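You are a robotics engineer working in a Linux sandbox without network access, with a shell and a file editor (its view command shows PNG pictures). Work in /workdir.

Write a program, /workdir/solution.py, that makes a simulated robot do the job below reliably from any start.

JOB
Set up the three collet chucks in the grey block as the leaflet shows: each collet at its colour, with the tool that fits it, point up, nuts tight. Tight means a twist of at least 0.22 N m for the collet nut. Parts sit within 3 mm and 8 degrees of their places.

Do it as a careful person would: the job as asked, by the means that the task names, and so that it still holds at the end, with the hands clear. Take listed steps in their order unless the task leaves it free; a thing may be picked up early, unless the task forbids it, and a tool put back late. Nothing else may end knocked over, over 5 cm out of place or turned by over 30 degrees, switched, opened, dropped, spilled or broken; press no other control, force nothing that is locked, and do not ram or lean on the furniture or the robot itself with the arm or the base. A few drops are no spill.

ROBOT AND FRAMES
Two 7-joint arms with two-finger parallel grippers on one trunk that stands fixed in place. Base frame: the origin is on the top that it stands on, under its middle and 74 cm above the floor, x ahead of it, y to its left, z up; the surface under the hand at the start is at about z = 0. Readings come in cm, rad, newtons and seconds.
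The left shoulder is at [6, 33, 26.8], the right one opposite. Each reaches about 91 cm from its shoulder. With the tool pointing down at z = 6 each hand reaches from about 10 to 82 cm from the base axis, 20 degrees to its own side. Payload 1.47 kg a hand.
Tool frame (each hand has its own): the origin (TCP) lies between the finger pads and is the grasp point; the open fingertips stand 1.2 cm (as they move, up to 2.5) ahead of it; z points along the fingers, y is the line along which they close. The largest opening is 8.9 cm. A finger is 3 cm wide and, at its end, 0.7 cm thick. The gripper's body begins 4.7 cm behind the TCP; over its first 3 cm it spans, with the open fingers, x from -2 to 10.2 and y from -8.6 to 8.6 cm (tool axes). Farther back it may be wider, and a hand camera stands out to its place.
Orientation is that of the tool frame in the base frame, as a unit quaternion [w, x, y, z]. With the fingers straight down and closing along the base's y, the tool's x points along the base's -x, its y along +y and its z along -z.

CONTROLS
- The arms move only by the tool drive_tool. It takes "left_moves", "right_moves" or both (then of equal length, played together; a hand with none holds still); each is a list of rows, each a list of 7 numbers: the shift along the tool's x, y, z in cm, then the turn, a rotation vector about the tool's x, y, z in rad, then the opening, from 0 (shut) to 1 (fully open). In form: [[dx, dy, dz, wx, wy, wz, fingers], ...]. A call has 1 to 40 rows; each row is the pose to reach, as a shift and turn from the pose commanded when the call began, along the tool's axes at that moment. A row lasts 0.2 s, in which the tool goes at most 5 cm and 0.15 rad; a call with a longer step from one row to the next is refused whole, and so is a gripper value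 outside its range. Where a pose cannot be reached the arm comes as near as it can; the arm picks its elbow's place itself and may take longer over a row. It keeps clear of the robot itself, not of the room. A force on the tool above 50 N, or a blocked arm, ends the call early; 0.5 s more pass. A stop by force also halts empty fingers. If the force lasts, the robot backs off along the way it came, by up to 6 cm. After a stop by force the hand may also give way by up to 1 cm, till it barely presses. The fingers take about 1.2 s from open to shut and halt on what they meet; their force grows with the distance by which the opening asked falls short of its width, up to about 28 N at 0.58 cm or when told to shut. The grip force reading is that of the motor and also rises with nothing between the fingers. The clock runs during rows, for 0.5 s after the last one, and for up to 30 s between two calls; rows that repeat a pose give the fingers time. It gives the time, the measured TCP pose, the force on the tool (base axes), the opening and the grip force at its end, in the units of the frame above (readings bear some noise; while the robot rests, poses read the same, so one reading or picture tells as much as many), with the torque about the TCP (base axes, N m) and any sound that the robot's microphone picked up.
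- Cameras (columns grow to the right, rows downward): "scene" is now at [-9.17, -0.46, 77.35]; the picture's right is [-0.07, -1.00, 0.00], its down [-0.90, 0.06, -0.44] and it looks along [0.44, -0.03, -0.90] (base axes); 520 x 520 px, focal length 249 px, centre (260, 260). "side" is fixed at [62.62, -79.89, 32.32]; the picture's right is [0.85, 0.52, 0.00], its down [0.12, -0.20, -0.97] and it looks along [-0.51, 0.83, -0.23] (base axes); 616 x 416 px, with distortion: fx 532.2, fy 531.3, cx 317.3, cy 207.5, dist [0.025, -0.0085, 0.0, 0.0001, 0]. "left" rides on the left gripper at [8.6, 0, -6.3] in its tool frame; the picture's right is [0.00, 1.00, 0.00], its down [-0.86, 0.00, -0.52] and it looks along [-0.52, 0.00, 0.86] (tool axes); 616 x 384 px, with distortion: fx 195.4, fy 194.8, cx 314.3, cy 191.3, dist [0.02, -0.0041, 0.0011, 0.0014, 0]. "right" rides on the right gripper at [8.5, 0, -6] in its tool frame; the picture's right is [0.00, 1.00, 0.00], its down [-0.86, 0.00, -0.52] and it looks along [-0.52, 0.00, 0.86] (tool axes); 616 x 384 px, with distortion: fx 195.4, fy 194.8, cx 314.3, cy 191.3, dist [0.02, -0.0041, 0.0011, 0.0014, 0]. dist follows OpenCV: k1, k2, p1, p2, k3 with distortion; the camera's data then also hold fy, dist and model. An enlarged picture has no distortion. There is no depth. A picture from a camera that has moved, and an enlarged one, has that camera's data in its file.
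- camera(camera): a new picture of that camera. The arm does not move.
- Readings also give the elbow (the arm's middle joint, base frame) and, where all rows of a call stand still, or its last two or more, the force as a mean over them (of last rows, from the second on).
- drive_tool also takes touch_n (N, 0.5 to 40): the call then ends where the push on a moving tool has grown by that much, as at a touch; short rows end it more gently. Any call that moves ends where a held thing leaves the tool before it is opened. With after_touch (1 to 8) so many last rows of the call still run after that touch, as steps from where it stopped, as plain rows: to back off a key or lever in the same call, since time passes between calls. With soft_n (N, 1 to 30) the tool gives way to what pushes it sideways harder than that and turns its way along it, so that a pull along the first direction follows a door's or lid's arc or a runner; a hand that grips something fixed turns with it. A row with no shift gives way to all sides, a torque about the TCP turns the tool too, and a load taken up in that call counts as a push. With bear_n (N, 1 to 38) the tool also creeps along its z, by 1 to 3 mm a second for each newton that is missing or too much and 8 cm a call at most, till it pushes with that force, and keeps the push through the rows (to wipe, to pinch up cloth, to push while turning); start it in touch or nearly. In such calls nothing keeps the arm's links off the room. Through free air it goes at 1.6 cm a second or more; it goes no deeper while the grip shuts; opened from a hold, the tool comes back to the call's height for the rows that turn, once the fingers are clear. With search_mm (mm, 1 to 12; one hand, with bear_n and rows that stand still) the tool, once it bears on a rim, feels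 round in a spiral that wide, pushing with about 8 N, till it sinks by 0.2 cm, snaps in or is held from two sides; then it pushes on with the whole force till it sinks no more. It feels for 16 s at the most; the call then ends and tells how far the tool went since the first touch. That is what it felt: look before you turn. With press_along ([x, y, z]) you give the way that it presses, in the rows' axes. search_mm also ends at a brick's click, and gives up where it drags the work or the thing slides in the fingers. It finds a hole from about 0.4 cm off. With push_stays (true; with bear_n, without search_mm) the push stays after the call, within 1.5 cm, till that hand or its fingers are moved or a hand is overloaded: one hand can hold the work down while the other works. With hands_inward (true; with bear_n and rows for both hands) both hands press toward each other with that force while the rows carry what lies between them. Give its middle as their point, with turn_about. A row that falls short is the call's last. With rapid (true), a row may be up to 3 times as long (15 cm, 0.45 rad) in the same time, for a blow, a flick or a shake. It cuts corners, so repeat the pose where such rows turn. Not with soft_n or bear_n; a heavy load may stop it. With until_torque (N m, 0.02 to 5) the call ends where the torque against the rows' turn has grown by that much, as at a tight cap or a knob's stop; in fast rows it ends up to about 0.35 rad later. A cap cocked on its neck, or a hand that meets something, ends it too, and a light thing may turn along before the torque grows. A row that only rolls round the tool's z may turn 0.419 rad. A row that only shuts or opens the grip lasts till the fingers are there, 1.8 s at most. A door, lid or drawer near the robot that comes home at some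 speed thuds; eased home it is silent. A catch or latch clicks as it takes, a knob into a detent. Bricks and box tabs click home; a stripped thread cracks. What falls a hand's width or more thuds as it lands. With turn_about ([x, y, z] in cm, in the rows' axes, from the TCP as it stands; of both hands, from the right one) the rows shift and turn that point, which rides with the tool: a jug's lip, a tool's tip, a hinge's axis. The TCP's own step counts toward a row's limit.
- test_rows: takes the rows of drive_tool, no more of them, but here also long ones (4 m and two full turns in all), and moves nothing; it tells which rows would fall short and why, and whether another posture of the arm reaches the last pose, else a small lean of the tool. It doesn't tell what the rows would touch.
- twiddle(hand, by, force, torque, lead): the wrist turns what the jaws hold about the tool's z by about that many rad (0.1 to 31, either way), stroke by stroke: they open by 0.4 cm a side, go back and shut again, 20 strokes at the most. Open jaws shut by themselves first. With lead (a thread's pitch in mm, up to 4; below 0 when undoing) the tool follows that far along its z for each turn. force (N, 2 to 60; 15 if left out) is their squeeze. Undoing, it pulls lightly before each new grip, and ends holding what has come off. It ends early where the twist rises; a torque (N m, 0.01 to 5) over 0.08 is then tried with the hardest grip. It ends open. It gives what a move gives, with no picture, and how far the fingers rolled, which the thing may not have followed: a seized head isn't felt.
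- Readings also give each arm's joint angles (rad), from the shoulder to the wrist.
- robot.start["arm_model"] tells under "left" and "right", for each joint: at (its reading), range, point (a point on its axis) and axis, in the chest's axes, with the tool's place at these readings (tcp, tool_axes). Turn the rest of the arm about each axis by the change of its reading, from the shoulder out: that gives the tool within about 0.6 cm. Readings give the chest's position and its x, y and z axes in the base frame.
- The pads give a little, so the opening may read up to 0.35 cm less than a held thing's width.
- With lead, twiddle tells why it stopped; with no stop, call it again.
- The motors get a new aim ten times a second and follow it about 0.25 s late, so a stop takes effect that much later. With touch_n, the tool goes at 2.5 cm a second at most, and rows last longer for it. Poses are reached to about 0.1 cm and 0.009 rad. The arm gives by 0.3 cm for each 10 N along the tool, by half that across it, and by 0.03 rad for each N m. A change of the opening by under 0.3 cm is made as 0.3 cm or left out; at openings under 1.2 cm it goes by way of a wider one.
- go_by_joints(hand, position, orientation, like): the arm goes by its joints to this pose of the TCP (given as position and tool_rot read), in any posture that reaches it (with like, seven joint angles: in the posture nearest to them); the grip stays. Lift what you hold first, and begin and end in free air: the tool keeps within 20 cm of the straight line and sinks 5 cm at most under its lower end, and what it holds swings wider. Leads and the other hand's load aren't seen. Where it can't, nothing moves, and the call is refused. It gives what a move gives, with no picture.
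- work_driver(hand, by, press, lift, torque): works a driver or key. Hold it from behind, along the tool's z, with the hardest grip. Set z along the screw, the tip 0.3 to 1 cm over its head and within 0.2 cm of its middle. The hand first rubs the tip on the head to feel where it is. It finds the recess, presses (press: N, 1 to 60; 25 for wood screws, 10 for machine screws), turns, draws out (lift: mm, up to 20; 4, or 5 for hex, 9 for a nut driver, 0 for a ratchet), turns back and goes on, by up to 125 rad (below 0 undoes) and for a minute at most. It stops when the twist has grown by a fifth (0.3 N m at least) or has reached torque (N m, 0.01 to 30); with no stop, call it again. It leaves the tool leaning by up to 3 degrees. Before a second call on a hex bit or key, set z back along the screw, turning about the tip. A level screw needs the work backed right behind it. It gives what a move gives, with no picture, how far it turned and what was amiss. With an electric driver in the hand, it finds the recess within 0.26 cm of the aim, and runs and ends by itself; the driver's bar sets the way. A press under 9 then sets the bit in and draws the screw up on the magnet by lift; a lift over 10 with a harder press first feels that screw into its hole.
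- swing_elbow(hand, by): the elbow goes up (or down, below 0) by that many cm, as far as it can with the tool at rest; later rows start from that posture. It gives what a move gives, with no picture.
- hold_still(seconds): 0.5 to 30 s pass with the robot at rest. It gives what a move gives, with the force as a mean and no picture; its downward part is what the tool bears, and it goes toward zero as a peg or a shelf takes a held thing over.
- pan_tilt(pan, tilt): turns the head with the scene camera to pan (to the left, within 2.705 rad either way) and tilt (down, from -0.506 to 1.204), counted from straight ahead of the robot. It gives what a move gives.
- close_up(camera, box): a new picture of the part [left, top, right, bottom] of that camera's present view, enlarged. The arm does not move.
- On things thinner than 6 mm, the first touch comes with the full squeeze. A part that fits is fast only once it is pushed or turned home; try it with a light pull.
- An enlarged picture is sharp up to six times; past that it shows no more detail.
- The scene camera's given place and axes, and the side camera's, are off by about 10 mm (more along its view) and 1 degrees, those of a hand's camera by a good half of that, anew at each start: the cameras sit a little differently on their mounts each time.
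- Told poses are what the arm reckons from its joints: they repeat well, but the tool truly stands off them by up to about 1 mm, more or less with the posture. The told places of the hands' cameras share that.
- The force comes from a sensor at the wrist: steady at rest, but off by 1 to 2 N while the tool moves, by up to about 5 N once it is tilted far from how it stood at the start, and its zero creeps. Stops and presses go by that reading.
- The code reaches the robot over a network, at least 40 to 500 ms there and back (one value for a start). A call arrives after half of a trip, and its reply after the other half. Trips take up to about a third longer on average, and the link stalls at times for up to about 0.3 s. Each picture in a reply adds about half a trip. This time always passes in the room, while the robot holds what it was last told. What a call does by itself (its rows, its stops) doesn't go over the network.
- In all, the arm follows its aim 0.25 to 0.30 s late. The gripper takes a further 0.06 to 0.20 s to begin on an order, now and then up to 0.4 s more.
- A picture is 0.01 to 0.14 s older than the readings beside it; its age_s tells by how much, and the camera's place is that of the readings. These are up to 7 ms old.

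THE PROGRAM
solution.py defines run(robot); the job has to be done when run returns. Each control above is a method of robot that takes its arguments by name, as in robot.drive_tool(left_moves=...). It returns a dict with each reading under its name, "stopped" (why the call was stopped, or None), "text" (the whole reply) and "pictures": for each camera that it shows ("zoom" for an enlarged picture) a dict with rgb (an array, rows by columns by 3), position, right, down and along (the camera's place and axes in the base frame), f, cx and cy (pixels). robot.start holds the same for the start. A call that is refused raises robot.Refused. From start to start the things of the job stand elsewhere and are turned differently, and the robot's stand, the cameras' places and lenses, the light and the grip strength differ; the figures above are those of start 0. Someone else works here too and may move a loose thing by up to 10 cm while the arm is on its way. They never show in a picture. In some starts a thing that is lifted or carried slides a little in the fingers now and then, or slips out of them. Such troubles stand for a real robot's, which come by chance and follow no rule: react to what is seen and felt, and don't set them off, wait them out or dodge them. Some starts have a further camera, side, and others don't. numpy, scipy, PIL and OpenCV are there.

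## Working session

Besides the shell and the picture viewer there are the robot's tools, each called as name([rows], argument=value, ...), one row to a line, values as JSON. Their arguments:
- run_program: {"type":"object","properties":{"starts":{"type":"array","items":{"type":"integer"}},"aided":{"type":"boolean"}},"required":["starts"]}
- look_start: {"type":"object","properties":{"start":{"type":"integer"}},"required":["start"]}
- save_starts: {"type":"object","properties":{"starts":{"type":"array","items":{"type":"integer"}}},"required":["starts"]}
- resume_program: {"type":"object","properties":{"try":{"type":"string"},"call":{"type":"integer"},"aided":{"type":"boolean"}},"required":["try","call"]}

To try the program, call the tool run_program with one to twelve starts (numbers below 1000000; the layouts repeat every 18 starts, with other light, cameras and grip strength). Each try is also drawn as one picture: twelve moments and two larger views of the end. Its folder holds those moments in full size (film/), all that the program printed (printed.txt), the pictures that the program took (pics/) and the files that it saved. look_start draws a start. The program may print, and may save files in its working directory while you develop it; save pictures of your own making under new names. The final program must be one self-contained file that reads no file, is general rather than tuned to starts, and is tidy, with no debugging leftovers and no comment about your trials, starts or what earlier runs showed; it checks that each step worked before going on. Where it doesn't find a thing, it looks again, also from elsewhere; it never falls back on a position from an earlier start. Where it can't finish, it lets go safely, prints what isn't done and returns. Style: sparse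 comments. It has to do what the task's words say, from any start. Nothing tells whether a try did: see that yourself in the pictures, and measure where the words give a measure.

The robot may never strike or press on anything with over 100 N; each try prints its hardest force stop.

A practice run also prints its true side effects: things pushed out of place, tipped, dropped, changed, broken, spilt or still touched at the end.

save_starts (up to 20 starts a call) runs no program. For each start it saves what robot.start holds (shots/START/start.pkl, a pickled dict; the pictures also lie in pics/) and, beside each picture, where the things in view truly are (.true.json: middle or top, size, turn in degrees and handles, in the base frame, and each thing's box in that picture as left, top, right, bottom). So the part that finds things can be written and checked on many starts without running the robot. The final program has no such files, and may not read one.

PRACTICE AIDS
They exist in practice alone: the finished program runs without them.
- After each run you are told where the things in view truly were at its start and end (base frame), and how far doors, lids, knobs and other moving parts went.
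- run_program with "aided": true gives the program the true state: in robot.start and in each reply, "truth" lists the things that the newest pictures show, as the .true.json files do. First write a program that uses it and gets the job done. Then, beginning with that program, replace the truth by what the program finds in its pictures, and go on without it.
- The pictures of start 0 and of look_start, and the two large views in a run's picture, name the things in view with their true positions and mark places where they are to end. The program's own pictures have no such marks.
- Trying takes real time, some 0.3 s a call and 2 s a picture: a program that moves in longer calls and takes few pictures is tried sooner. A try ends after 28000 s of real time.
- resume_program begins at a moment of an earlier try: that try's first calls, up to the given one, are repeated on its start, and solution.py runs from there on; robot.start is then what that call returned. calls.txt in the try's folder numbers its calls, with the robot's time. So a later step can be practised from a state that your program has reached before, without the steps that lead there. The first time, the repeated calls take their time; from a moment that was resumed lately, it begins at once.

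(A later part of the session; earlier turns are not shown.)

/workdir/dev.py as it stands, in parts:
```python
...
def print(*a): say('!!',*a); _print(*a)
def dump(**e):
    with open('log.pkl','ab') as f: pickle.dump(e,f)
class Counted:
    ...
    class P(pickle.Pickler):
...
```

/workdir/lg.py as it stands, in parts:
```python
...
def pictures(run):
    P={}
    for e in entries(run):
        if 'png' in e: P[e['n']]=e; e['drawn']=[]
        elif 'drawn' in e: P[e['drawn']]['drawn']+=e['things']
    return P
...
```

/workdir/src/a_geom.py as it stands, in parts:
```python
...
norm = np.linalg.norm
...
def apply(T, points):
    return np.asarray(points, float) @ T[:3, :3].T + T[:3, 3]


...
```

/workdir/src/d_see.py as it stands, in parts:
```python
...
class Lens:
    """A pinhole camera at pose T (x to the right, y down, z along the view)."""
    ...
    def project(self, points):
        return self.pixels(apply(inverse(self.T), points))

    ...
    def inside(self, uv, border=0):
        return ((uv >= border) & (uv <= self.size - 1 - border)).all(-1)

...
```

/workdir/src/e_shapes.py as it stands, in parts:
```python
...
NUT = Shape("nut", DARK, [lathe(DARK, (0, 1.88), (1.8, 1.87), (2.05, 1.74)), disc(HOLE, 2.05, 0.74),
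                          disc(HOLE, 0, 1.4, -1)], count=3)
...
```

run_program(starts=[400,401,402,403,404,405,406,407,408,409,410,412], aided=true)

```text
start 400: the program ran to its end; ended at 913 s after 266 calls; force stops 0; side effects: none; picture: runs/043_start400/film.png
truly, at the start (base frame, cm): collet chuck middle [47.1, 5.5, 4.8], turned 158.0 degrees; red collet middle [13.0, -49.6, 1.7], turned -122.0 degrees; gold drill middle [44.3, -54.2, 4.9], turned -103.0 degrees; collet chuck middle [28.6, 5.1, 2.2], turned -72.0 degrees; blue collet middle [35.0, -56.4, 1.7], turned 89.0 degrees; silver reamer middle [43.2, -58.9, 4.9], turned -103.0 degrees; collet chuck middle [26.4, -4.9, 2.2], turned 56.0 degrees; yellow collet middle [34.9, -41.6, 1.7], turned 64.0 degrees; black tap middle [45.3, -49.5, 4.9], turned -103.0 degrees; collet nut middle [17.5, -39.9, 1.0], turned -19.0 degrees; collet nut middle [32.0, -50.6, 1.0], turned -83.0 degrees; collet nut middle [40.4, -66.3, 1.0], turned -118.0 degrees; drill block middle [44.3, -54.2, 1.5], turned -103.0 degrees; chuck carrier block middle [17.9, 7.5, 2.7], turned -68.0 degrees
truly, at the end (base frame, cm): collet chuck middle [27.0, -32.5, 5.4], turned 88.0 degrees; red collet middle [27.0, -17.5, 9.5], turned 27.0 degrees; gold drill middle [27.0, -17.5, 11.0], turned -77.0 degrees; collet chuck middle [27.0, -25.0, 5.4], turned 88.0 degrees; blue collet middle [26.9, -24.9, 9.5], turned -152.0 degrees; silver reamer middle [26.9, -24.9, 11.0], turned -77.0 degrees; collet chuck middle [27.0, -17.5, 5.4], turned 88.0 degrees; yellow collet middle [27.0, -32.5, 9.5], turned 103.0 degrees; black tap middle [27.0, -32.5, 11.0], turned -107.0 degrees; collet nut middle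 [27.0, -17.5, 10.6], turned 36.0 degrees; collet nut middle [27.0, -25.0, 10.6], turned -66.0 degrees; collet nut middle [27.0, -32.5, 10.6], turned -116.0 degrees
All three chucks are set up.

start 401: the program ran to its end; ended at 2095 s after 734 calls; force stops 0; side effects: none; picture: runs/043_start401/film.png
truly, at the start (base frame, cm): collet chuck middle [45.9, 39.1, 4.8], turned 90.0 degrees; red collet middle [12.5, -11.8, 1.7], turned 147.0 degrees; gold drill middle [43.5, -8.2, 4.9], turned -67.0 degrees; collet chuck middle [22.5, 28.6, 5.4], turned -119.0 degrees; blue collet middle [5.3, -15.5, 1.7], turned -155.0 degrees; silver reamer middle [45.4, -12.6, 4.9], turned -67.0 degrees; collet chuck middle [45.6, 17.8, 4.8], turned -77.0 degrees; yellow collet middle [27.9, -18.2, 1.7], turned 37.0 degrees; black tap middle [41.6, -3.8, 4.9], turned -67.0 degrees; collet nut middle [33.1, -11.7, 1.0], turned -6.0 degrees; collet nut middle [33.7, -23.4, 1.0], turned -108.0 degrees; collet nut middle [19.2, -30.1, 1.0], turned -32.0 degrees; collet chuck leaflet middle [59.7, 9.9, 13.3], turned -90.0 degrees; drill block middle [43.5, -8.2, 1.5], turned -67.0 degrees; chuck carrier block middle [22.5, 28.6, 2.7], turned -119.0 degrees
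truly, at the end (base frame, cm): collet chuck middle [27.0, -2.5, 5.4], turned 92.0 degrees; red collet middle [27.0, 12.5, 9.5], turned -121.0 degrees; gold drill middle [27.0, 12.5, 11.0], turned -31.0 degrees; collet chuck middle [27.0, 12.5, 5.4], turned -92.0 degrees; blue collet middle [27.0, 5.0, 9.5], turned -152.0 degrees; silver reamer middle [27.0, 5.0, 11.0], turned -40.0 degrees; collet chuck middle [27.0, 5.0, 5.4], turned -92.0 degrees; yellow collet middle [27.1, -2.5, 9.5], turned 112.0 degrees; black tap middle [27.1, -2.5, 11.0], turned -77.0 degrees; collet nut middle [27.2, -2.6, 12.3], turned 179.0 degrees; collet nut middle [27.0, 12.5, 10.6], turned -61.0 degrees; collet nut middle [27.0, 5.0, 10.6], turned -44.0 degrees
red: the red collet slipped out of the fingers
red: the red collet slipped out of the fingers
blue: the blue collet slipped out of the fingers
red: the nut slipped out of the fingers
yellow: the nut has to be taken anew for the yellow place
yellow: the nut slipped out of the fingers
yellow: the nut slipped out of the fingers
yellow: the nut stands too high
yellow: the nut stands too high
yellow: the nut stands too high
yellow: the nut stands too high
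yellow: the nut stands too high
yellow: the nut could not be gripped where it was
yellow: the nut stands too high
yellow: the nut stands too high
yellow: the nut stands too high
yellow: the nut stands too high
yellow: the nut could not be gripped where it was
yellow: the nut stands too high
yellow: the nut stands too high
yellow: the nut stands too high
yellow: the nut stands too high
yellow: the nut could not be gripped where it was
yellow: the nut stands too high
yellow: the nut stands too high
Stopped: the nut could not be set in at yellow.
Not done: nut at yellow, tightening at yellow.

start 402: the program ran to its end; ended at 967 s after 299 calls; force stops 0; side effects: none; picture: runs/043_start402/film.png
truly, at the start (base frame, cm): collet chuck middle [14.9, 21.7, 2.1], turned -119.0 degrees; red collet middle [17.6, -40.6, 1.7], turned 27.0 degrees; gold drill middle [36.7, -33.1, 4.9], turned -72.0 degrees; collet chuck middle [28.4, 6.3, 4.8], turned 23.0 degrees; blue collet middle [17.5, -50.2, 1.7], turned -7.0 degrees; silver reamer middle [38.2, -37.7, 4.9], turned -72.0 degrees; collet chuck middle [32.0, -7.5, 4.8], turned -98.0 degrees; yellow collet middle [4.2, -19.7, 1.7], turned 110.0 degrees; black tap middle [35.2, -28.5, 4.9], turned -72.0 degrees; collet nut middle [28.0, -32.7, 1.0], turned 98.0 degrees; collet nut middle [22.9, -40.7, 1.0], turned -6.0 degrees; collet nut middle [26.7, -52.7, 1.0], turned 160.0 degrees; drill block middle [36.7, -33.1, 1.5], turned -72.0 degrees; collet chuck leaflet middle [55.5, -12.3, 13.3], turned -97.0 degrees; chuck carrier block middle [15.4, 7.4, 2.7], turned -81.0 degrees
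truly, at the end (base frame, cm): collet chuck middle [22.0, -12.5, 5.4], turned -92.0 degrees; red collet middle [22.0, -12.5, 9.5], turned 97.0 degrees; gold drill middle [22.0, -12.5, 11.0], turned -32.0 degrees; collet chuck middle [22.0, -27.5, 5.4], turned 88.0 degrees; blue collet middle [22.0, -19.9, 9.5], turned 65.0 degrees; silver reamer middle [22.0, -19.9, 11.0], turned -46.0 degrees; collet chuck middle [22.0, -20.0, 5.4], turned 88.0 degrees; yellow collet middle [22.0, -27.4, 9.5], turned 60.0 degrees; black tap middle [22.1, -27.4, 11.0], turned -62.0 degrees; collet nut middle [22.0, -12.5, 10.6], turned 129.0 degrees; collet nut middle [22.0, -19.9, 10.6], turned 23.0 degrees; collet nut middle [22.0, -27.4, 10.6], turned -172.0 degrees
All three chucks are set up.

start 403: the program ran to its end; ended at 1242 s after 468 calls; force stops 0; side effects: none; picture: runs/043_start403/film.png
truly, at the start (base frame, cm): collet chuck middle [37.6, 27.7, 4.8], turned 177.0 degrees; red collet middle [7.1, -24.9, 1.7], turned -93.0 degrees; gold drill middle [39.4, -39.2, 4.9], turned -101.0 degrees; collet chuck middle [32.1, 6.2, 4.8], turned -87.0 degrees; blue collet middle [18.5, -41.9, 1.7], turned 134.0 degrees; silver reamer middle [38.5, -43.9, 4.9], turned -101.0 degrees; collet chuck middle [18.7, 8.4, 2.2], turned -98.0 degrees; yellow collet middle [18.2, -33.4, 1.7], turned -15.0 degrees; black tap middle [40.4, -34.5, 4.9], turned -101.0 degrees; collet nut middle [33.0, -24.3, 1.0], turned 175.0 degrees; collet nut middle [26.4, -31.7, 1.0], turned 99.0 degrees; collet nut middle [33.0, -54.7, 1.0], turned 42.0 degrees; chuck carrier block middle [25.5, 19.0, 2.7], turned -90.0 degrees; collet chuck leaflet middle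 [58.0, -7.7, 13.3], turned -92.0 degrees; drill block middle [39.4, -39.2, 1.5], turned -101.0 degrees
truly, at the end (base frame, cm): collet chuck middle [22.0, -10.0, 5.4], turned -92.0 degrees; red collet middle [22.0, -2.5, 9.5], turned -167.0 degrees; gold drill middle [22.0, -2.4, 11.0], turned -47.0 degrees; collet chuck middle [22.0, -17.5, 5.4], turned 88.0 degrees; blue collet middle [21.9, -10.0, 9.5], turned -168.0 degrees; silver reamer middle [21.9, -10.0, 11.0], turned -40.0 degrees; collet chuck middle [22.0, -2.5, 5.4], turned -92.0 degrees; yellow collet middle [22.0, -17.5, 9.5], turned 20.0 degrees; black tap middle [22.0, -17.4, 11.0], turned -62.0 degrees; collet nut middle [22.0, -2.5, 10.6], turned -154.0 degrees; collet nut middle [22.0, -10.0, 10.6], turned 126.0 degrees; collet nut middle [22.0, -17.5, 10.6], turned 91.0 degrees
red: the chuck stands too high
blue: the chuck slipped out of the fingers
yellow: the chuck slipped out of the fingers
yellow: the chuck stands too high
red: the red collet could not be gripped where it was
red: the red collet could not be gripped where it was
yellow: the yellow collet slipped out of the fingers
All three chucks are set up.

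start 404: the program ran to its end; ended at 2898 s after 1188 calls; force stops 0; side effects: none; picture: runs/043_start404/film.png
truly, at the start (base frame, cm): collet chuck middle [37.3, 25.8, 4.8], turned 168.0 degrees; red collet middle [35.2, -32.2, 1.7], turned -137.0 degrees; gold drill middle [44.5, -28.1, 4.9], turned -102.0 degrees; collet chuck middle [35.4, 17.1, 4.8], turned -130.0 degrees; blue collet middle [18.1, -45.6, 1.7], turned -76.0 degrees; silver reamer middle [43.5, -32.8, 4.9], turned -102.0 degrees; collet chuck middle [24.9, 5.1, 5.4], turned -95.0 degrees; yellow collet middle [17.4, -28.6, 1.7], turned 61.0 degrees; black tap middle [45.5, -23.4, 4.9], turned -102.0 degrees; collet nut middle [34.5, -21.3, 1.0], turned 95.0 degrees; collet nut middle [28.5, -39.0, 1.0], turned 122.0 degrees; collet nut middle [37.5, -53.5, 1.0], turned -64.0 degrees; chuck carrier block middle [25.5, 11.9, 2.7], turned -95.0 degrees; collet chuck leaflet middle [60.2, -19.0, 13.3], turned -91.0 degrees; drill block middle [44.5, -28.1, 1.5], turned -102.0 degrees
truly, at the end (base frame, cm): collet chuck middle [27.0, -15.0, 5.4], turned 92.0 degrees; red collet middle [27.0, -7.5, 9.5], turned -107.0 degrees; gold drill middle [27.0, -7.4, 11.0], turned -63.0 degrees; collet chuck middle [27.0, -22.5, 5.4], turned -92.0 degrees; blue collet middle [27.0, -15.0, 9.5], turned 38.0 degrees; silver reamer middle [27.0, -15.0, 11.0], turned 124.0 degrees; collet chuck middle [27.0, -7.5, 5.4], turned 88.0 degrees; yellow collet middle [27.0, -22.5, 9.5], turned 76.0 degrees; black tap middle [27.0, -22.5, 11.0], turned 15.0 degrees; collet nut middle [27.2, -15.0, 12.3], turned 147.0 degrees; collet nut middle [27.1, -22.4, 12.3], turned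 -165.0 degrees; collet nut middle [27.0, -7.5, 10.6], turned -3.0 degrees
blue: the chuck slipped out of the fingers
yellow: the chuck stands too high
red: the nut slipped out of the fingers
red: the nut slipped out of the fingers
blue: the nut stands too high
blue: the nut stands too high
blue: the nut stands too high
blue: the nut stands too high
blue: the nut stands too high
blue: the nut does not go in at blue
blue: the nut does not go in at blue
yellow: the nut slipped out of the fingers
yellow: the nut stands too high
yellow: the nut stands too high
yellow: the nut stands too high
yellow: the nut stands too high
yellow: the nut stands too high
yellow: the nut could not be gripped where it was
blue: the nut stands too high
blue: the nut stands too high
blue: the nut stands too high
blue: the nut stands too high
blue: the nut could not be gripped where it was
blue: the nut stands too high
blue: the nut stands too high
yellow: the nut stands too high
yellow: the nut stands too high
yellow: the nut stands too high
yellow: the nut stands too high
yellow: the nut could not be gripped where it was
yellow: the nut stands too high
yellow: the nut stands too high
blue: the nut stands too high
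blue: the nut stands too high
blue: the nut stands too high
blue: the nut stands too high
blue: the nut could not be gripped where it was
blue: the nut stands too high
blue: the nut is not in its place
yellow: the nut stands too high
yellow: the nut stands too high
yellow: the nut stands too high
yellow: the nut stands too high
yellow: the nut could not be gripped where it was
yellow: the nut stands too high
yellow: the nut stands too high
Stopped: the nut could not be set in at blue.
Not done: nut at blue, nut at yellow, tightening at blue, tightening at yellow.

start 405: the program ran to its end; ended at 1526 s after 602 calls; force stops 0; side effects: none; picture: runs/043_start405/film.png
truly, at the start (base frame, cm): collet chuck middle [13.2, 24.1, 4.8], turned 143.0 degrees; red collet middle [16.9, -23.1, 1.7], turned -3.0 degrees; gold drill middle [48.5, -31.4, 4.9], turned -95.0 degrees; collet chuck middle [47.1, 5.6, 4.8], turned 12.0 degrees; blue collet middle [27.7, -43.0, 1.7], turned -162.0 degrees; silver reamer middle [48.1, -36.2, 4.9], turned -95.0 degrees; collet chuck middle [38.5, 2.5, 4.8], turned 135.0 degrees; yellow collet middle [19.8, -29.1, 1.7], turned 45.0 degrees; black tap middle [48.9, -26.7, 4.9], turned -95.0 degrees; collet nut middle [36.4, -27.0, 1.0], turned 30.0 degrees; collet nut middle [41.6, -39.1, 1.0], turned -99.0 degrees; collet nut middle [23.0, -52.6, 1.0], turned -126.0 degrees; collet chuck leaflet middle [64.6, -10.1, 13.3], turned -91.0 degrees; chuck carrier block middle [30.5, 14.0, 2.7], turned -90.0 degrees; drill block middle [48.5, -31.4, 1.5], turned -95.0 degrees
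truly, at the end (base frame, cm): collet chuck middle [27.0, -22.5, 5.4], turned -92.0 degrees; red collet middle [27.0, -7.5, 9.5], turned -119.0 degrees; gold drill middle [27.1, -7.6, 11.0], turned -61.0 degrees; collet chuck middle [27.0, -15.0, 5.4], turned 88.0 degrees; blue collet middle [27.1, -15.0, 9.5], turned -90.0 degrees; silver reamer middle [27.1, -15.0, 11.0], turned -76.0 degrees; collet chuck middle [27.0, -7.5, 5.4], turned 88.0 degrees; yellow collet middle [27.0, -22.5, 9.5], turned 42.0 degrees; black tap middle [27.0, -22.5, 11.0], turned -92.0 degrees; collet nut middle [27.0, -7.5, 10.6], turned 46.0 degrees; collet nut middle [27.0, -15.0, 10.6], turned -88.0 degrees; collet nut middle [27.0, -22.5, 10.6], turned -83.0 degrees
yellow: the chuck slipped out of the fingers
red: the red collet could not be gripped where it was
red: the red collet could not be gripped where it was
red: the red collet could not be gripped where it was
red: the red collet could not be gripped where it was
red: the red collet was not found
red: the red collet could not be gripped where it was
red: the red collet could not be gripped where it was
blue: the blue collet slipped out of the fingers
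red: the red collet has to be taken anew for the red place
red: the red collet slipped out of the fingers
All three chucks are set up.

start 406: the program ran to its end; ended at 883 s after 280 calls; force stops 0; side effects: none; picture: runs/043_start406/film.png
truly, at the start (base frame, cm): collet chuck middle [23.5, 40.6, 5.4], turned -82.0 degrees; red collet middle [4.9, -12.2, 1.7], turned -134.0 degrees; gold drill middle [44.2, -21.3, 4.9], turned -74.0 degrees; collet chuck middle [39.7, 25.1, 4.8], turned -105.0 degrees; blue collet middle [7.8, -20.1, 1.7], turned -74.0 degrees; silver reamer middle [45.6, -25.9, 4.9], turned -74.0 degrees; collet chuck middle [22.7, 18.6, 2.3], turned 93.0 degrees; yellow collet middle [14.3, -5.6, 1.7], turned -118.0 degrees; black tap middle [42.9, -16.7, 4.9], turned -74.0 degrees; collet nut middle [40.3, -6.7, 1.0], turned 97.0 degrees; collet nut middle [27.9, -23.3, 1.0], turned -139.0 degrees; collet nut middle [35.6, -37.1, 1.0], turned -161.0 degrees; collet chuck leaflet middle [55.7, 12.9, 13.3], turned -93.0 degrees; chuck carrier block middle [24.4, 33.9, 2.7], turned -82.0 degrees; drill block middle [44.2, -21.3, 1.5], turned -74.0 degrees
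truly, at the end (base frame, cm): collet chuck middle [27.0, 5.0, 5.4], turned -92.0 degrees; red collet middle [27.0, 12.5, 9.5], turned -121.0 degrees; gold drill middle [27.0, 12.5, 11.0], turned -16.0 degrees; collet chuck middle [27.0, 12.5, 5.4], turned -91.0 degrees; blue collet middle [27.0, 4.9, 9.5], turned -62.0 degrees; silver reamer middle [27.0, 4.9, 11.0], turned -31.0 degrees; collet chuck middle [27.0, -2.5, 5.4], turned 89.0 degrees; yellow collet middle [27.0, -2.6, 9.5], turned -105.0 degrees; black tap middle [27.0, -2.6, 11.0], turned -47.0 degrees; collet nut middle [27.0, 12.5, 10.6], turned 119.0 degrees; collet nut middle [27.0, 5.0, 10.6], turned -96.0 degrees; collet nut middle [27.0, -2.6, 10.6], turned -74.0 degrees
All three chucks are set up.

start 407: the program ran to its end; ended at 1010 s after 305 calls; force stops 0; side effects: none; picture: runs/043_start407/film.png
truly, at the start (base frame, cm): collet chuck middle [18.0, 24.3, 2.2], turned -102.0 degrees; red collet middle [21.5, -41.3, 1.7], turned -81.0 degrees; gold drill middle [38.4, -29.7, 4.9], turned -97.0 degrees; collet chuck middle [36.0, 14.2, 4.8], turned 6.0 degrees; blue collet middle [26.7, -47.4, 1.7], turned 83.0 degrees; silver reamer middle [37.8, -34.5, 4.9], turned -97.0 degrees; collet chuck middle [37.4, 0.7, 2.2], turned -45.0 degrees; yellow collet middle [15.3, -22.8, 1.7], turned 50.0 degrees; black tap middle [39.0, -25.0, 4.9], turned -97.0 degrees; collet nut middle [19.4, -29.0, 1.0], turned -63.0 degrees; collet nut middle [31.4, -46.1, 1.0], turned -177.0 degrees; collet nut middle [32.6, -52.6, 1.0], turned -142.0 degrees; collet chuck leaflet middle [56.0, -21.3, 13.3], turned -83.0 degrees; drill block middle [38.4, -29.7, 1.5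], turned -97.0 degrees; chuck carrier block middle [27.9, 15.5, 2.7], turned -85.0 degrees
truly, at the end (base frame, cm): collet chuck middle [27.0, -15.0, 5.4], turned -92.0 degrees; red collet middle [27.0, -7.4, 9.5], turned 5.0 degrees; gold drill middle [27.0, -7.4, 11.0], turned -47.0 degrees; collet chuck middle [27.0, -22.5, 5.4], turned -92.0 degrees; blue collet middle [27.0, -14.9, 9.5], turned 140.0 degrees; silver reamer middle [27.0, -14.9, 11.0], turned -46.0 degrees; collet chuck middle [27.0, -7.5, 5.4], turned -92.0 degrees; yellow collet middle [27.0, -22.5, 9.5], turned 50.0 degrees; black tap middle [26.9, -22.5, 11.0], turned -91.0 degrees; collet nut middle [27.0, -7.5, 10.6], turned -63.0 degrees; collet nut middle [27.0, -15.0, 10.6], turned -129.0 degrees; collet nut middle [27.0, -22.5, 10.6], turned -112.0 degrees
red: the chuck stands too high
blue: the chuck stands too high
All three chucks are set up.

start 408: the program ran to its end; ended at 826 s after 267 calls; force stops 0; side effects: none; picture: runs/043_start408/film.png
truly, at the start (base frame, cm): collet chuck middle [41.9, 26.2, 4.8], turned 27.0 degrees; red collet middle [26.8, -34.5, 1.7], turned -102.0 degrees; gold drill middle [47.1, -30.6, 4.9], turned -79.0 degrees; collet chuck middle [39.6, 14.6, 4.8], turned 26.0 degrees; blue collet middle [15.4, -40.7, 1.7], turned 96.0 degrees; silver reamer middle [48.0, -35.3, 4.9], turned -79.0 degrees; collet chuck middle [20.2, 2.9, 5.4], turned -113.0 degrees; yellow collet middle [13.5, -24.5, 1.7], turned -63.0 degrees; black tap middle [46.2, -25.8, 4.9], turned -79.0 degrees; collet nut middle [38.6, -18.1, 1.0], turned 132.0 degrees; collet nut middle [38.3, -33.8, 1.0], turned -164.0 degrees;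 collet nut middle [43.4, -48.5, 1.0], turned -2.0 degrees; chuck carrier block middle [22.9, 9.1, 2.7], turned -113.0 degrees; collet chuck leaflet middle [63.8, -17.8, 13.3], turned -93.0 degrees; drill block middle [47.1, -30.6, 1.5], turned -79.0 degrees
truly, at the end (base frame, cm): collet chuck middle [27.0, -22.5, 5.4], turned 88.0 degrees; red collet middle [27.0, -7.5, 9.5], turned -94.0 degrees; gold drill middle [27.1, -7.5, 11.0], turned -49.0 degrees; collet chuck middle [27.0, -15.0, 5.4], turned 88.0 degrees; blue collet middle [27.0, -14.9, 9.5], turned 174.0 degrees; silver reamer middle [27.0, -14.9, 11.0], turned -47.0 degrees; collet chuck middle [27.0, -7.5, 5.4], turned -92.0 degrees; yellow collet middle [27.0, -22.5, 9.5], turned -65.0 degrees; black tap middle [27.0, -22.5, 11.0], turned -77.0 degrees; collet nut middle [27.0, -7.5, 10.6], turned 128.0 degrees; collet nut middle [27.0, -14.9, 10.6], turned -151.0 degrees; collet nut middle [27.0, -22.5, 10.6], turned 12.0 degrees
All three chucks are set up.

start 409: the program ran to its end; ended at 1487 s after 624 calls; force stops 0; side effects: none; picture: runs/043_start409/film.png
truly, at the start (base frame, cm): collet chuck middle [43.1, 21.8, 4.8], turned -163.0 degrees; red collet middle [16.6, -25.7, 1.7], turned -105.0 degrees; gold drill middle [42.1, -28.1, 4.9], turned -100.0 degrees; collet chuck middle [35.8, 22.7, 4.8], turned 84.0 degrees; blue collet middle [31.9, -26.1, 1.7], turned -31.0 degrees; silver reamer middle [41.3, -32.8, 4.9], turned -100.0 degrees; collet chuck middle [41.0, 4.5, 4.8], turned -133.0 degrees; yellow collet middle [16.8, -12.7, 1.7], turned 119.0 degrees; black tap middle [42.9, -23.4, 4.9], turned -100.0 degrees; collet nut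 middle [37.3, -15.4, 1.0], turned 122.0 degrees; collet nut middle [26.2, -30.3, 1.0], turned -60.0 degrees; collet nut middle [19.5, -46.6, 1.0], turned -19.0 degrees; chuck carrier block middle [30.5, 24.0, 2.7], turned -90.0 degrees; collet chuck leaflet middle [62.9, -15.2, 13.3], turned -93.0 degrees; drill block middle [42.1, -28.1, 1.5], turned -100.0 degrees
truly, at the end (base frame, cm): collet chuck middle [27.0, -12.5, 5.4], turned -92.0 degrees; red collet middle [27.0, 2.5, 9.5], turned -99.0 degrees; gold drill middle [27.1, 2.5, 11.0], turned -107.0 degrees; collet chuck middle [27.0, -5.0, 5.4], turned 90.0 degrees; blue collet middle [27.0, -5.0, 9.5], turned 1.0 degrees; silver reamer middle [26.9, -5.0, 11.0], turned -62.0 degrees; collet chuck middle [27.0, 2.5, 5.4], turned -92.0 degrees; yellow collet middle [27.0, -12.5, 9.5], turned 125.0 degrees; black tap middle [27.0, -12.5, 11.0], turned -24.0 degrees; collet nut middle [27.0, 2.5, 10.6], turned 108.0 degrees; collet nut middle [27.0, -5.0, 10.6], turned -42.0 degrees; collet nut middle [27.1, -12.6, 12.3], turned -135.0 degrees
yellow: the nut slipped out of the fingers
yellow: the nut slipped out of the fingers
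yellow: the nut stands too high
yellow: the nut stands too high
yellow: the nut stands too high
yellow: the nut stands too high
yellow: the nut stands too high
yellow: the nut could not be gripped where it was
yellow: the nut slipped out of the fingers
yellow: the nut stands too high
yellow: the nut stands too high
yellow: the nut stands too high
yellow: the nut stands too high
yellow: the nut could not be gripped where it was
yellow: the nut stands too high
yellow: the nut stands too high
yellow: the nut stands too high
yellow: the nut stands too high
yellow: the nut could not be gripped where it was
yellow: the nut stands too high
yellow: the nut stands too high
Stopped: the nut could not be set in at yellow.
Not done: nut at yellow, tightening at yellow.

start 410: the program ran to its end; ended at 932 s after 295 calls; force stops 0; side effects: none; picture: runs/043_start410/film.png
truly, at the start (base frame, cm): collet chuck middle [29.6, 32.9, 4.8], turned -85.0 degrees; red collet middle [8.2, -18.8, 1.7], turned -177.0 degrees; gold drill middle [39.0, -29.8, 4.9], turned -74.0 degrees; collet chuck middle [25.2, 23.4, 4.8], turned 27.0 degrees; blue collet middle [21.7, -36.0, 1.7], turned 90.0 degrees; silver reamer middle [40.4, -34.4, 4.9], turned -74.0 degrees; collet chuck middle [49.7, 5.5, 2.3], turned -59.0 degrees; yellow collet middle [18.9, -23.2, 1.7], turned -117.0 degrees; black tap middle [37.7, -25.1, 4.9], turned -74.0 degrees; collet nut middle [29.0, -29.0, 1.0], turned -134.0 degrees; collet nut middle [28.5, -41.3, 1.0], turned 25.0 degrees; collet nut middle [19.9, -45.2, 1.0], turned 112.0 degrees; collet chuck leaflet middle [65.6, -12.7, 13.3], turned -90.0 degrees; chuck carrier block middle [42.0, 8.1, 2.7], turned -88.0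 degrees; drill block middle [39.0, -29.8, 1.5], turned -74.0 degrees
truly, at the end (base frame, cm): collet chuck middle [27.0, -17.5, 5.4], turned -92.0 degrees; red collet middle [27.0, -2.5, 9.5], turned -167.0 degrees; gold drill middle [27.0, -2.5, 11.0], turned -33.0 degrees; collet chuck middle [27.0, -10.0, 5.4], turned 88.0 degrees; blue collet middle [27.0, -10.0, 9.5], turned 133.0 degrees; silver reamer middle [27.0, -10.0, 11.0], turned -33.0 degrees; collet chuck middle [27.0, -2.5, 5.4], turned -92.0 degrees; yellow collet middle [27.0, -17.5, 9.5], turned -102.0 degrees; black tap middle [27.0, -17.4, 11.0], turned -63.0 degrees; collet nut middle [27.0, -2.5, 10.6], turned -73.0 degrees; collet nut middle [27.0, -10.0, 10.6], turned 70.0 degrees; collet nut middle [27.0, -17.5, 10.6], turned 163.0 degrees
red: the chuck stands too high
All three chucks are set up.

start 412: the program ran to its end; ended at 1096 s after 338 calls; force stops 0; side effects: none; picture: runs/043_start412/film.png
truly, at the start (base frame, cm): collet chuck middle [43.6, 29.4, 4.8], turned 59.0 degrees; red collet middle [30.3, -33.4, 1.7], turned 109.0 degrees; gold drill middle [47.5, -28.1, 4.9], turned -69.0 degrees; collet chuck middle [48.3, 10.4, 4.8], turned -148.0 degrees; blue collet middle [15.1, -39.0, 1.7], turned 124.0 degrees; silver reamer middle [49.2, -32.6, 4.9], turned -69.0 degrees; collet chuck middle [26.2, 6.9, 2.3], turned -158.0 degrees; yellow collet middle [15.5, -25.9, 1.7], turned 138.0 degrees; black tap middle [45.8, -23.6, 4.9], turned -69.0 degrees; collet nut middle [17.4, -17.5, 1.0], turned -142.0 degrees; collet nut middle [30.8, -28.2, 1.0], turned -73.0 degrees; collet nut middle [35.6, -47.2, 1.0], turned -2.0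 degrees; collet chuck leaflet middle [64.0, -13.5, 13.3], turned -90.0 degrees; chuck carrier block middle [30.5, 19.3, 2.7], turned -90.0 degrees; drill block middle [47.5, -28.1, 1.5], turned -69.0 degrees
truly, at the end (base frame, cm): collet chuck middle [27.0, -10.0, 5.4], turned 88.0 degrees; red collet middle [27.0, -2.5, 9.5], turned 140.0 degrees; gold drill middle [27.0, -2.6, 11.0], turned -33.0 degrees; collet chuck middle [27.0, -2.5, 5.4], turned -92.0 degrees; blue collet middle [27.0, -9.9, 9.5], turned -179.0 degrees; silver reamer middle [27.1, -10.0, 11.0], turned -32.0 degrees; collet chuck middle [27.0, -17.5, 5.4], turned -92.0 degrees; yellow collet middle [27.0, -17.5, 9.5], turned 133.0 degrees; black tap middle [27.0, -17.6, 11.0], turned -47.0 degrees; collet nut middle [27.0, -17.5, 10.6], turned -154.0 degrees; collet nut middle [27.0, -2.5, 10.6], turned -59.0 degrees; collet nut middle [27.0, -10.0, 10.6], turned 39.0 degrees
yellow: the chuck has to be taken anew for the yellow place
yellow: the chuck stands too high
red: the nut is not where it was
All three chucks are set up.
```

```bash
cd /workdir; for s in 401 404 409; do echo "=== $s"; awk '/fill (red|blue|yellow) 3/{p=1} p' runs/043_start$s/say.txt | grep -E "=====|!!|refine nut|GRIP|SIGHT|STOPPED|go approach|go insert|sound" | awk '/too high/{n++} n<1' | cut -c1-170 | tail -32; done
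```

```text
=== 401
[303 p66 773s] go approach right FAILED
[306 p66 783s] go approach left FAILED
[312 p66 790s] go approach right [ 19.7 -30.    3.4] yaw -165 pitch -30 cost 1.6
[316 p68 796s]  refine nut sup 0.81 [ 19.27 -30.17   0.  ] true-est [-0.07  0.07 -0.02] tilt 0/0.0
[321 p68 809s] go insert right [27.6  5.2 14.4] yaw -163 pitch -30 cost 0.0
[322 p69 810s]  GRIP prior true-est [0.26 0.06 0.33] tilt 4/0.1 | post true-est [ 0.05  0.06 -0.03] tilt 4/0.1
[326 p70 822s]  SIGHT True nut sup 0.80 dz 0.05 true-est [-0.01  0.01 -0.03] tilt 1/0.0
[326 p70 822s] ===== tighten blue 4
[334 p71 934s] STOPPED twiddle the twist at the wrist rose to the torque asked for 2.35 5.52
[337 p72 937s]  SIGHT False nut sup 0.74 dz 0.05 true-est [-0.02 -0.01 -0.05] tilt 0/0.0
[337 p72 937s] ===== fill yellow 3
[337 p72 940s] go approach right FAILED
[339 p72 949s] go approach left FAILED
[343 p72 964s] go approach left [ 29.5 -12.3   3.4] yaw 75 pitch -30 cost 2.4
[347 p74 970s]  refine nut sup 0.74 [ 29.58 -11.97   2.05] true-est [ 0.02  0.17 -0.02] tilt 180/180.0
[350 p74 976s] go insert left FAILED
[350 p74 976s] !! yellow: the nut has to be taken anew for the yellow place
[351 p75 979s]  GRIP prior true-est [-0.14  0.    0.07] tilt 180/179.8 | post true-est [-0.12  0.    0.07] tilt 180/179.8
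[353 p75 982s] STOPPED drive_tool stopped in row 5 (left hand): the held thing left the tool; the commanded pose is now the measured one 0.0 5.24
[354 p75 983s] !! yellow: the nut slipped out of the fingers
[363 p76 995s] go approach left [ 20.6 -13.8   2.9] yaw 75 pitch 0 cost 0.1
[367 p78 1001s]  refine nut sup 0.50 [ 20.61 -13.89   0.  ] true-est [-0.01 -0.01 -0.02] tilt 180/0.0
[367 p78 1001s]  refine nut sup 0.50 [ 20.61 -13.89   0.  ] true-est [-0.01 -0.01 -0.02] tilt 180/0.0
[370 p78 1007s] STOPPED drive_tool stopped in row 9 (left hand): the held thing left the tool; the commanded pose is now the measured one 0.0 5.24
[371 p78 1008s] !! yellow: the nut slipped out of the fingers
[380 p79 1020s] go approach left [ 20.6 -13.4   2.9] yaw 120 pitch 0 cost 0.1
[384 p81 1027s]  refine nut sup 0.51 [ 20.43 -13.57   0.  ] true-est [-0.03 -0.03 -0.02] tilt 180/0.0
[389 p81 1036s] go insert left [27.1 -2.4 14. ] yaw 135 pitch 0 cost 0.0
[390 p82 1038s]  GRIP prior true-est [0.06 0.01 0.07] tilt 180/0.1 | post true-est [0.04 0.01 0.05] tilt 180/0.1
[394 p83 1049s]  SIGHT False nut sup 0.62 dz 1.42 true-est [-0.07  0.06 -0.2 ] tilt 179/0.0
[398 p84 1052s]  SIGHT False nut sup 0.62 dz 1.20 true-est [ 0.04 -0.01  0.01] tilt 179/0.0
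[401 p85 1056s]  SIGHT False nut sup 0.69 dz 1.35 true-est [ 0.    0.01 -0.13] tilt 179/0.0
=== 404
[240 p56 544s] ===== fill red 3
[242 p56 546s] go approach right [ 34.6 -21.    3.2] yaw -165 pitch -15 cost 0.8
[246 p58 554s]  refine nut sup 0.83 [ 34.63 -21.24   0.  ] true-est [-0.13 -0.06 -0.02] tilt 0/0.0
[249 p58 559s] STOPPED drive_tool stopped in row 7 (right hand): the held thing left the tool; the commanded pose is now the measured one 8.88 0.0
[250 p58 560s] !! red: the nut slipped out of the fingers
[255 p58 568s] go approach right [ 28.6 -39.1   2.9] yaw -60 pitch 0 cost 0.1
[259 p60 574s]  refine nut sup 0.89 [ 28.47 -39.     0.  ] true-est [ 0.03 -0.   -0.02] tilt 0/0.0
[262 p60 579s] STOPPED drive_tool stopped in row 7 (right hand): the held thing left the tool; the commanded pose is now the measured one 8.88 0.0
[263 p60 580s] !! red: the nut slipped out of the fingers
[268 p60 586s] go approach right [ 37.4 -53.2   2.9] yaw -120 pitch 0 cost 0.1
[272 p62 593s]  refine nut sup 0.83 [ 37.53 -53.38   0.  ] true-est [-0.03 -0.12 -0.02] tilt 0/0.0
[277 p62 603s] go insert right [27.1 -7.5 13.9] yaw -44 pitch 0 cost 0.0
[278 p63 605s]  GRIP prior true-est [-14.88  -4.77  18.8 ] tilt 0/0.2 | post true-est [-14.87  -4.77  18.8 ] tilt 0/0.2
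[282 p64 617s]  SIGHT True nut sup 0.81 dz 0.02 true-est [  7.51 -13.8  -10.11] tilt 0/0.0
[282 p64 617s] ===== tighten red 4
[288 p65 720s] STOPPED twiddle the twist at the wrist rose to the torque asked for 8.88 5.57
[291 p66 723s]  SIGHT False nut sup 0.69 dz 0.06 true-est [  7.42 -13.77  -9.65] tilt 0/0.0
[291 p66 723s] ===== fill blue 3
[297 p67 734s] go approach right [ 41.4 -20.3   2.9] yaw 165 pitch 0 cost 0.1
[301 p69 742s]  refine nut sup 0.54 [ 41.1  -20.25   0.  ] true-est [-6.6  -0.95 -0.02] tilt 0/0.0
[306 p69 752s] go insert right [ 27. -15.  14.] yaw 179 pitch 0 cost 0.0
[307 p70 753s]  GRIP prior true-est [ 0.06 -0.04 -0.04] tilt 180/0.4 | post true-est [ 0.07 -0.04 -0.02] tilt 180/0.4
[311 p71 766s]  SIGHT False nut sup 0.65 dz 1.50 true-est [-0.17 -0.03 -0.28] tilt 179/0.0
[315 p72 771s]  SIGHT False nut sup 0.59 dz 1.19 true-est [ 0.07 -0.07  0.03] tilt 179/0.0
[318 p73 774s]  SIGHT False nut sup 0.61 dz 1.17 true-est [ 0.02 -0.06  0.05] tilt 179/0.0
=== 409
[206 p51 468s]  refine nut sup 0.88 [ 37.21 -15.38   0.  ] true-est [ 0.09 -0.02 -0.02] tilt 0/0.0
[211 p51 479s] go insert right [26.9  2.5 14. ] yaw 14 pitch 0 cost 0.0
[212 p52 481s]  GRIP prior true-est [-0.09 -0.03 -0.01] tilt 0/0.1 | post true-est [-0.09 -0.03 -0.  ] tilt 0/0.1
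[216 p53 493s]  SIGHT True nut sup 0.85 dz 0.04 true-est [ 0.13  0.02 -0.02] tilt 0/0.0
[216 p53 493s] ===== tighten red 4
[222 p54 583s] STOPPED twiddle the twist at the wrist rose to the torque asked for 3.55 5.68
[225 p55 587s]  SIGHT False nut sup 0.75 dz 0.00 true-est [-0.07 -0.03  0.  ] tilt 0/0.0
[225 p55 587s] ===== fill blue 3
[227 p55 592s] go approach right [ 26.3 -30.1   3.2] yaw -165 pitch -15 cost 0.8
[231 p57 597s]  refine nut sup 0.95 [ 26.26 -30.25   0.  ] true-est [-0.06 -0.05 -0.02] tilt 0/0.0
[236 p57 609s] go insert right [27.1 -5.  14.3] yaw -135 pitch -15 cost 0.0
[237 p58 610s]  GRIP prior true-est [-0.08 -0.01  0.02] tilt 0/0.2 | post true-est [-0.07 -0.01 -0.  ] tilt 0/0.2
[241 p59 622s]  SIGHT True nut sup 0.80 dz 0.01 true-est [-0.   -0.06  0.01] tilt 0/0.0
[241 p59 622s] ===== tighten blue 4
[248 p60 721s] STOPPED twiddle the twist at the wrist rose to the torque asked for 3.6 5.52
[251 p61 724s]  SIGHT False nut sup 0.70 dz -0.00 true-est [-0.01  0.1   0.01] tilt 0/0.0
[251 p61 724s] ===== fill yellow 3
[257 p61 731s] go approach right [ 19.9 -46.6   3.4] yaw -0 pitch 30 cost 1.6
[261 p63 736s]  refine nut sup 0.96 [ 19.41 -46.58   0.  ] true-est [ 0.09 -0.02 -0.02] tilt 0/0.0
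[264 p63 741s] STOPPED drive_tool stopped in row 6 (right hand): the held thing left the tool; the commanded pose is now the measured one 3.6 0.0
[265 p63 742s] !! yellow: the nut slipped out of the fingers
[275 p64 754s] go approach right [ 19.5 -46.8   3.2] yaw 120 pitch -15 cost 0.8
[279 p66 760s]  refine nut sup 0.91 [ 19.64 -46.58   0.  ] true-est [-0.04  0.08 -0.02] tilt 0/0.0
[282 p66 765s] STOPPED drive_tool stopped in row 7 (right hand): the held thing left the tool; the commanded pose is now the measured one 3.6 0.0
[283 p66 766s] !! yellow: the nut slipped out of the fingers
[292 p67 778s] go approach right [ 11.1 -49.6   3.2] yaw 105 pitch -15 cost 0.8
[296 p69 784s]  refine nut sup 0.61 [ 11.  -49.2   0. ] true-est [ 0.   -0.1  -0.02] tilt 180/0.0
[301 p69 794s] go insert right [ 27.2 -12.4  14.3] yaw -152 pitch -15 cost 0.0
[302 p70 796s]  GRIP prior true-est [ 0.06  0.07 -0.05] tilt 180/0.3 | post true-est [ 0.07  0.07 -0.06] tilt 180/0.3
[306 p71 807s]  SIGHT False nut sup 0.65 dz 1.27 true-est [-0.07 -0.02 -0.06] tilt 179/0.0
[310 p72 811s]  SIGHT False nut sup 0.63 dz 1.14 true-est [ 0.03 -0.    0.07] tilt 179/0.0
[313 p73 814s]  SIGHT False nut sup 0.61 dz 1.13 true-est [0.   0.04 0.09] tilt 179/0.0
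```

```bash
cd /workdir; python3 lg.py 043_401:74,78,81 043_404:69,62 043_409:69,66,68 043_401:83 cols=3 gamma=0.6
```

```text
(no output)
```

View /workdir/v/a.png

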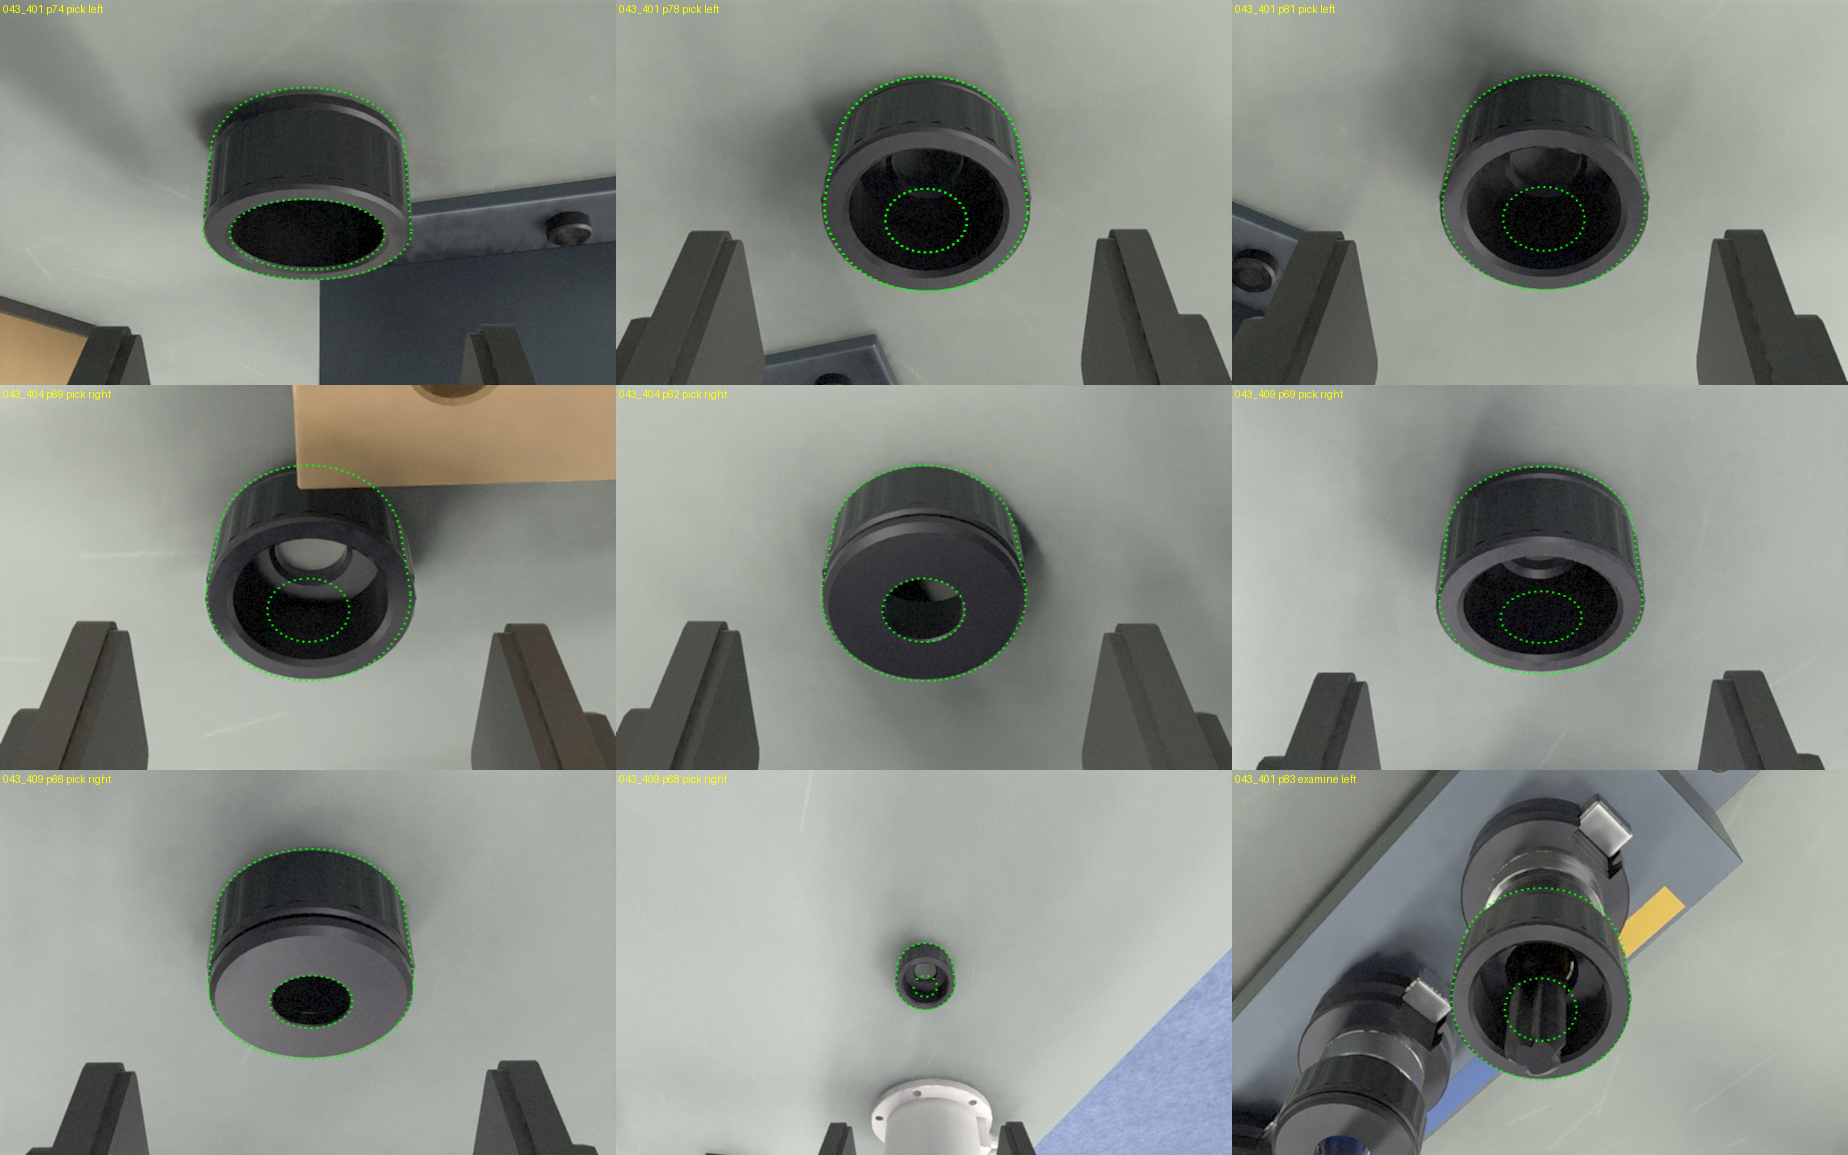

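```bash
cd /workdir; cat > nb.py <<'E'
# collects nut close-ups with true tilt
from lg import *
out=[]
for d in sorted(glob.glob('/workdir/runs/0[34]*_start*')):
    run=d.split('/')[-1].replace('start','')
    try: P=pictures(run)
    except Exception as e: continue
    for n,e in P.items():
        if not e.get('truth') or not e['tag'].startswith(('pick','look','examine')): continue
        for s,T in e['drawn']:
            if s!='nut': continue
            m=apply(T,NUT.middle)
            c=[t for t in e['truth'] if t['name']=='collet nut' and norm(t['centre']-m)<0.8]
            if not c: continue
            L=Lens(e['T'],e['f'],e['centre'],(616,384))
            if not L.inside(L.project(m),5): continue
            if c[0]['tilt']<10 and np.random.rand()>0.15: continue
            if m[2]>8 and T[2,3]<10.5: continue
            out.append((run,n,{k:v for k,v in e.items() if k not in('state','truth','drawn')},T,c[0]['tilt']))
pickle.dump(out,open('/tmp/nb.pkl','wb'))
import collections; print(collections.Counter((round(o[4]/90),o[3][2,3]>8) for o in out))
E
time python3 nb.py
```

```text
Counter({(0, np.False_): 281, (2, np.True_): 196, (2, np.False_): 16, (1, np.False_): 9})
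real	0m5.534s
user	0m2.994s
sys	0m2.551s
```

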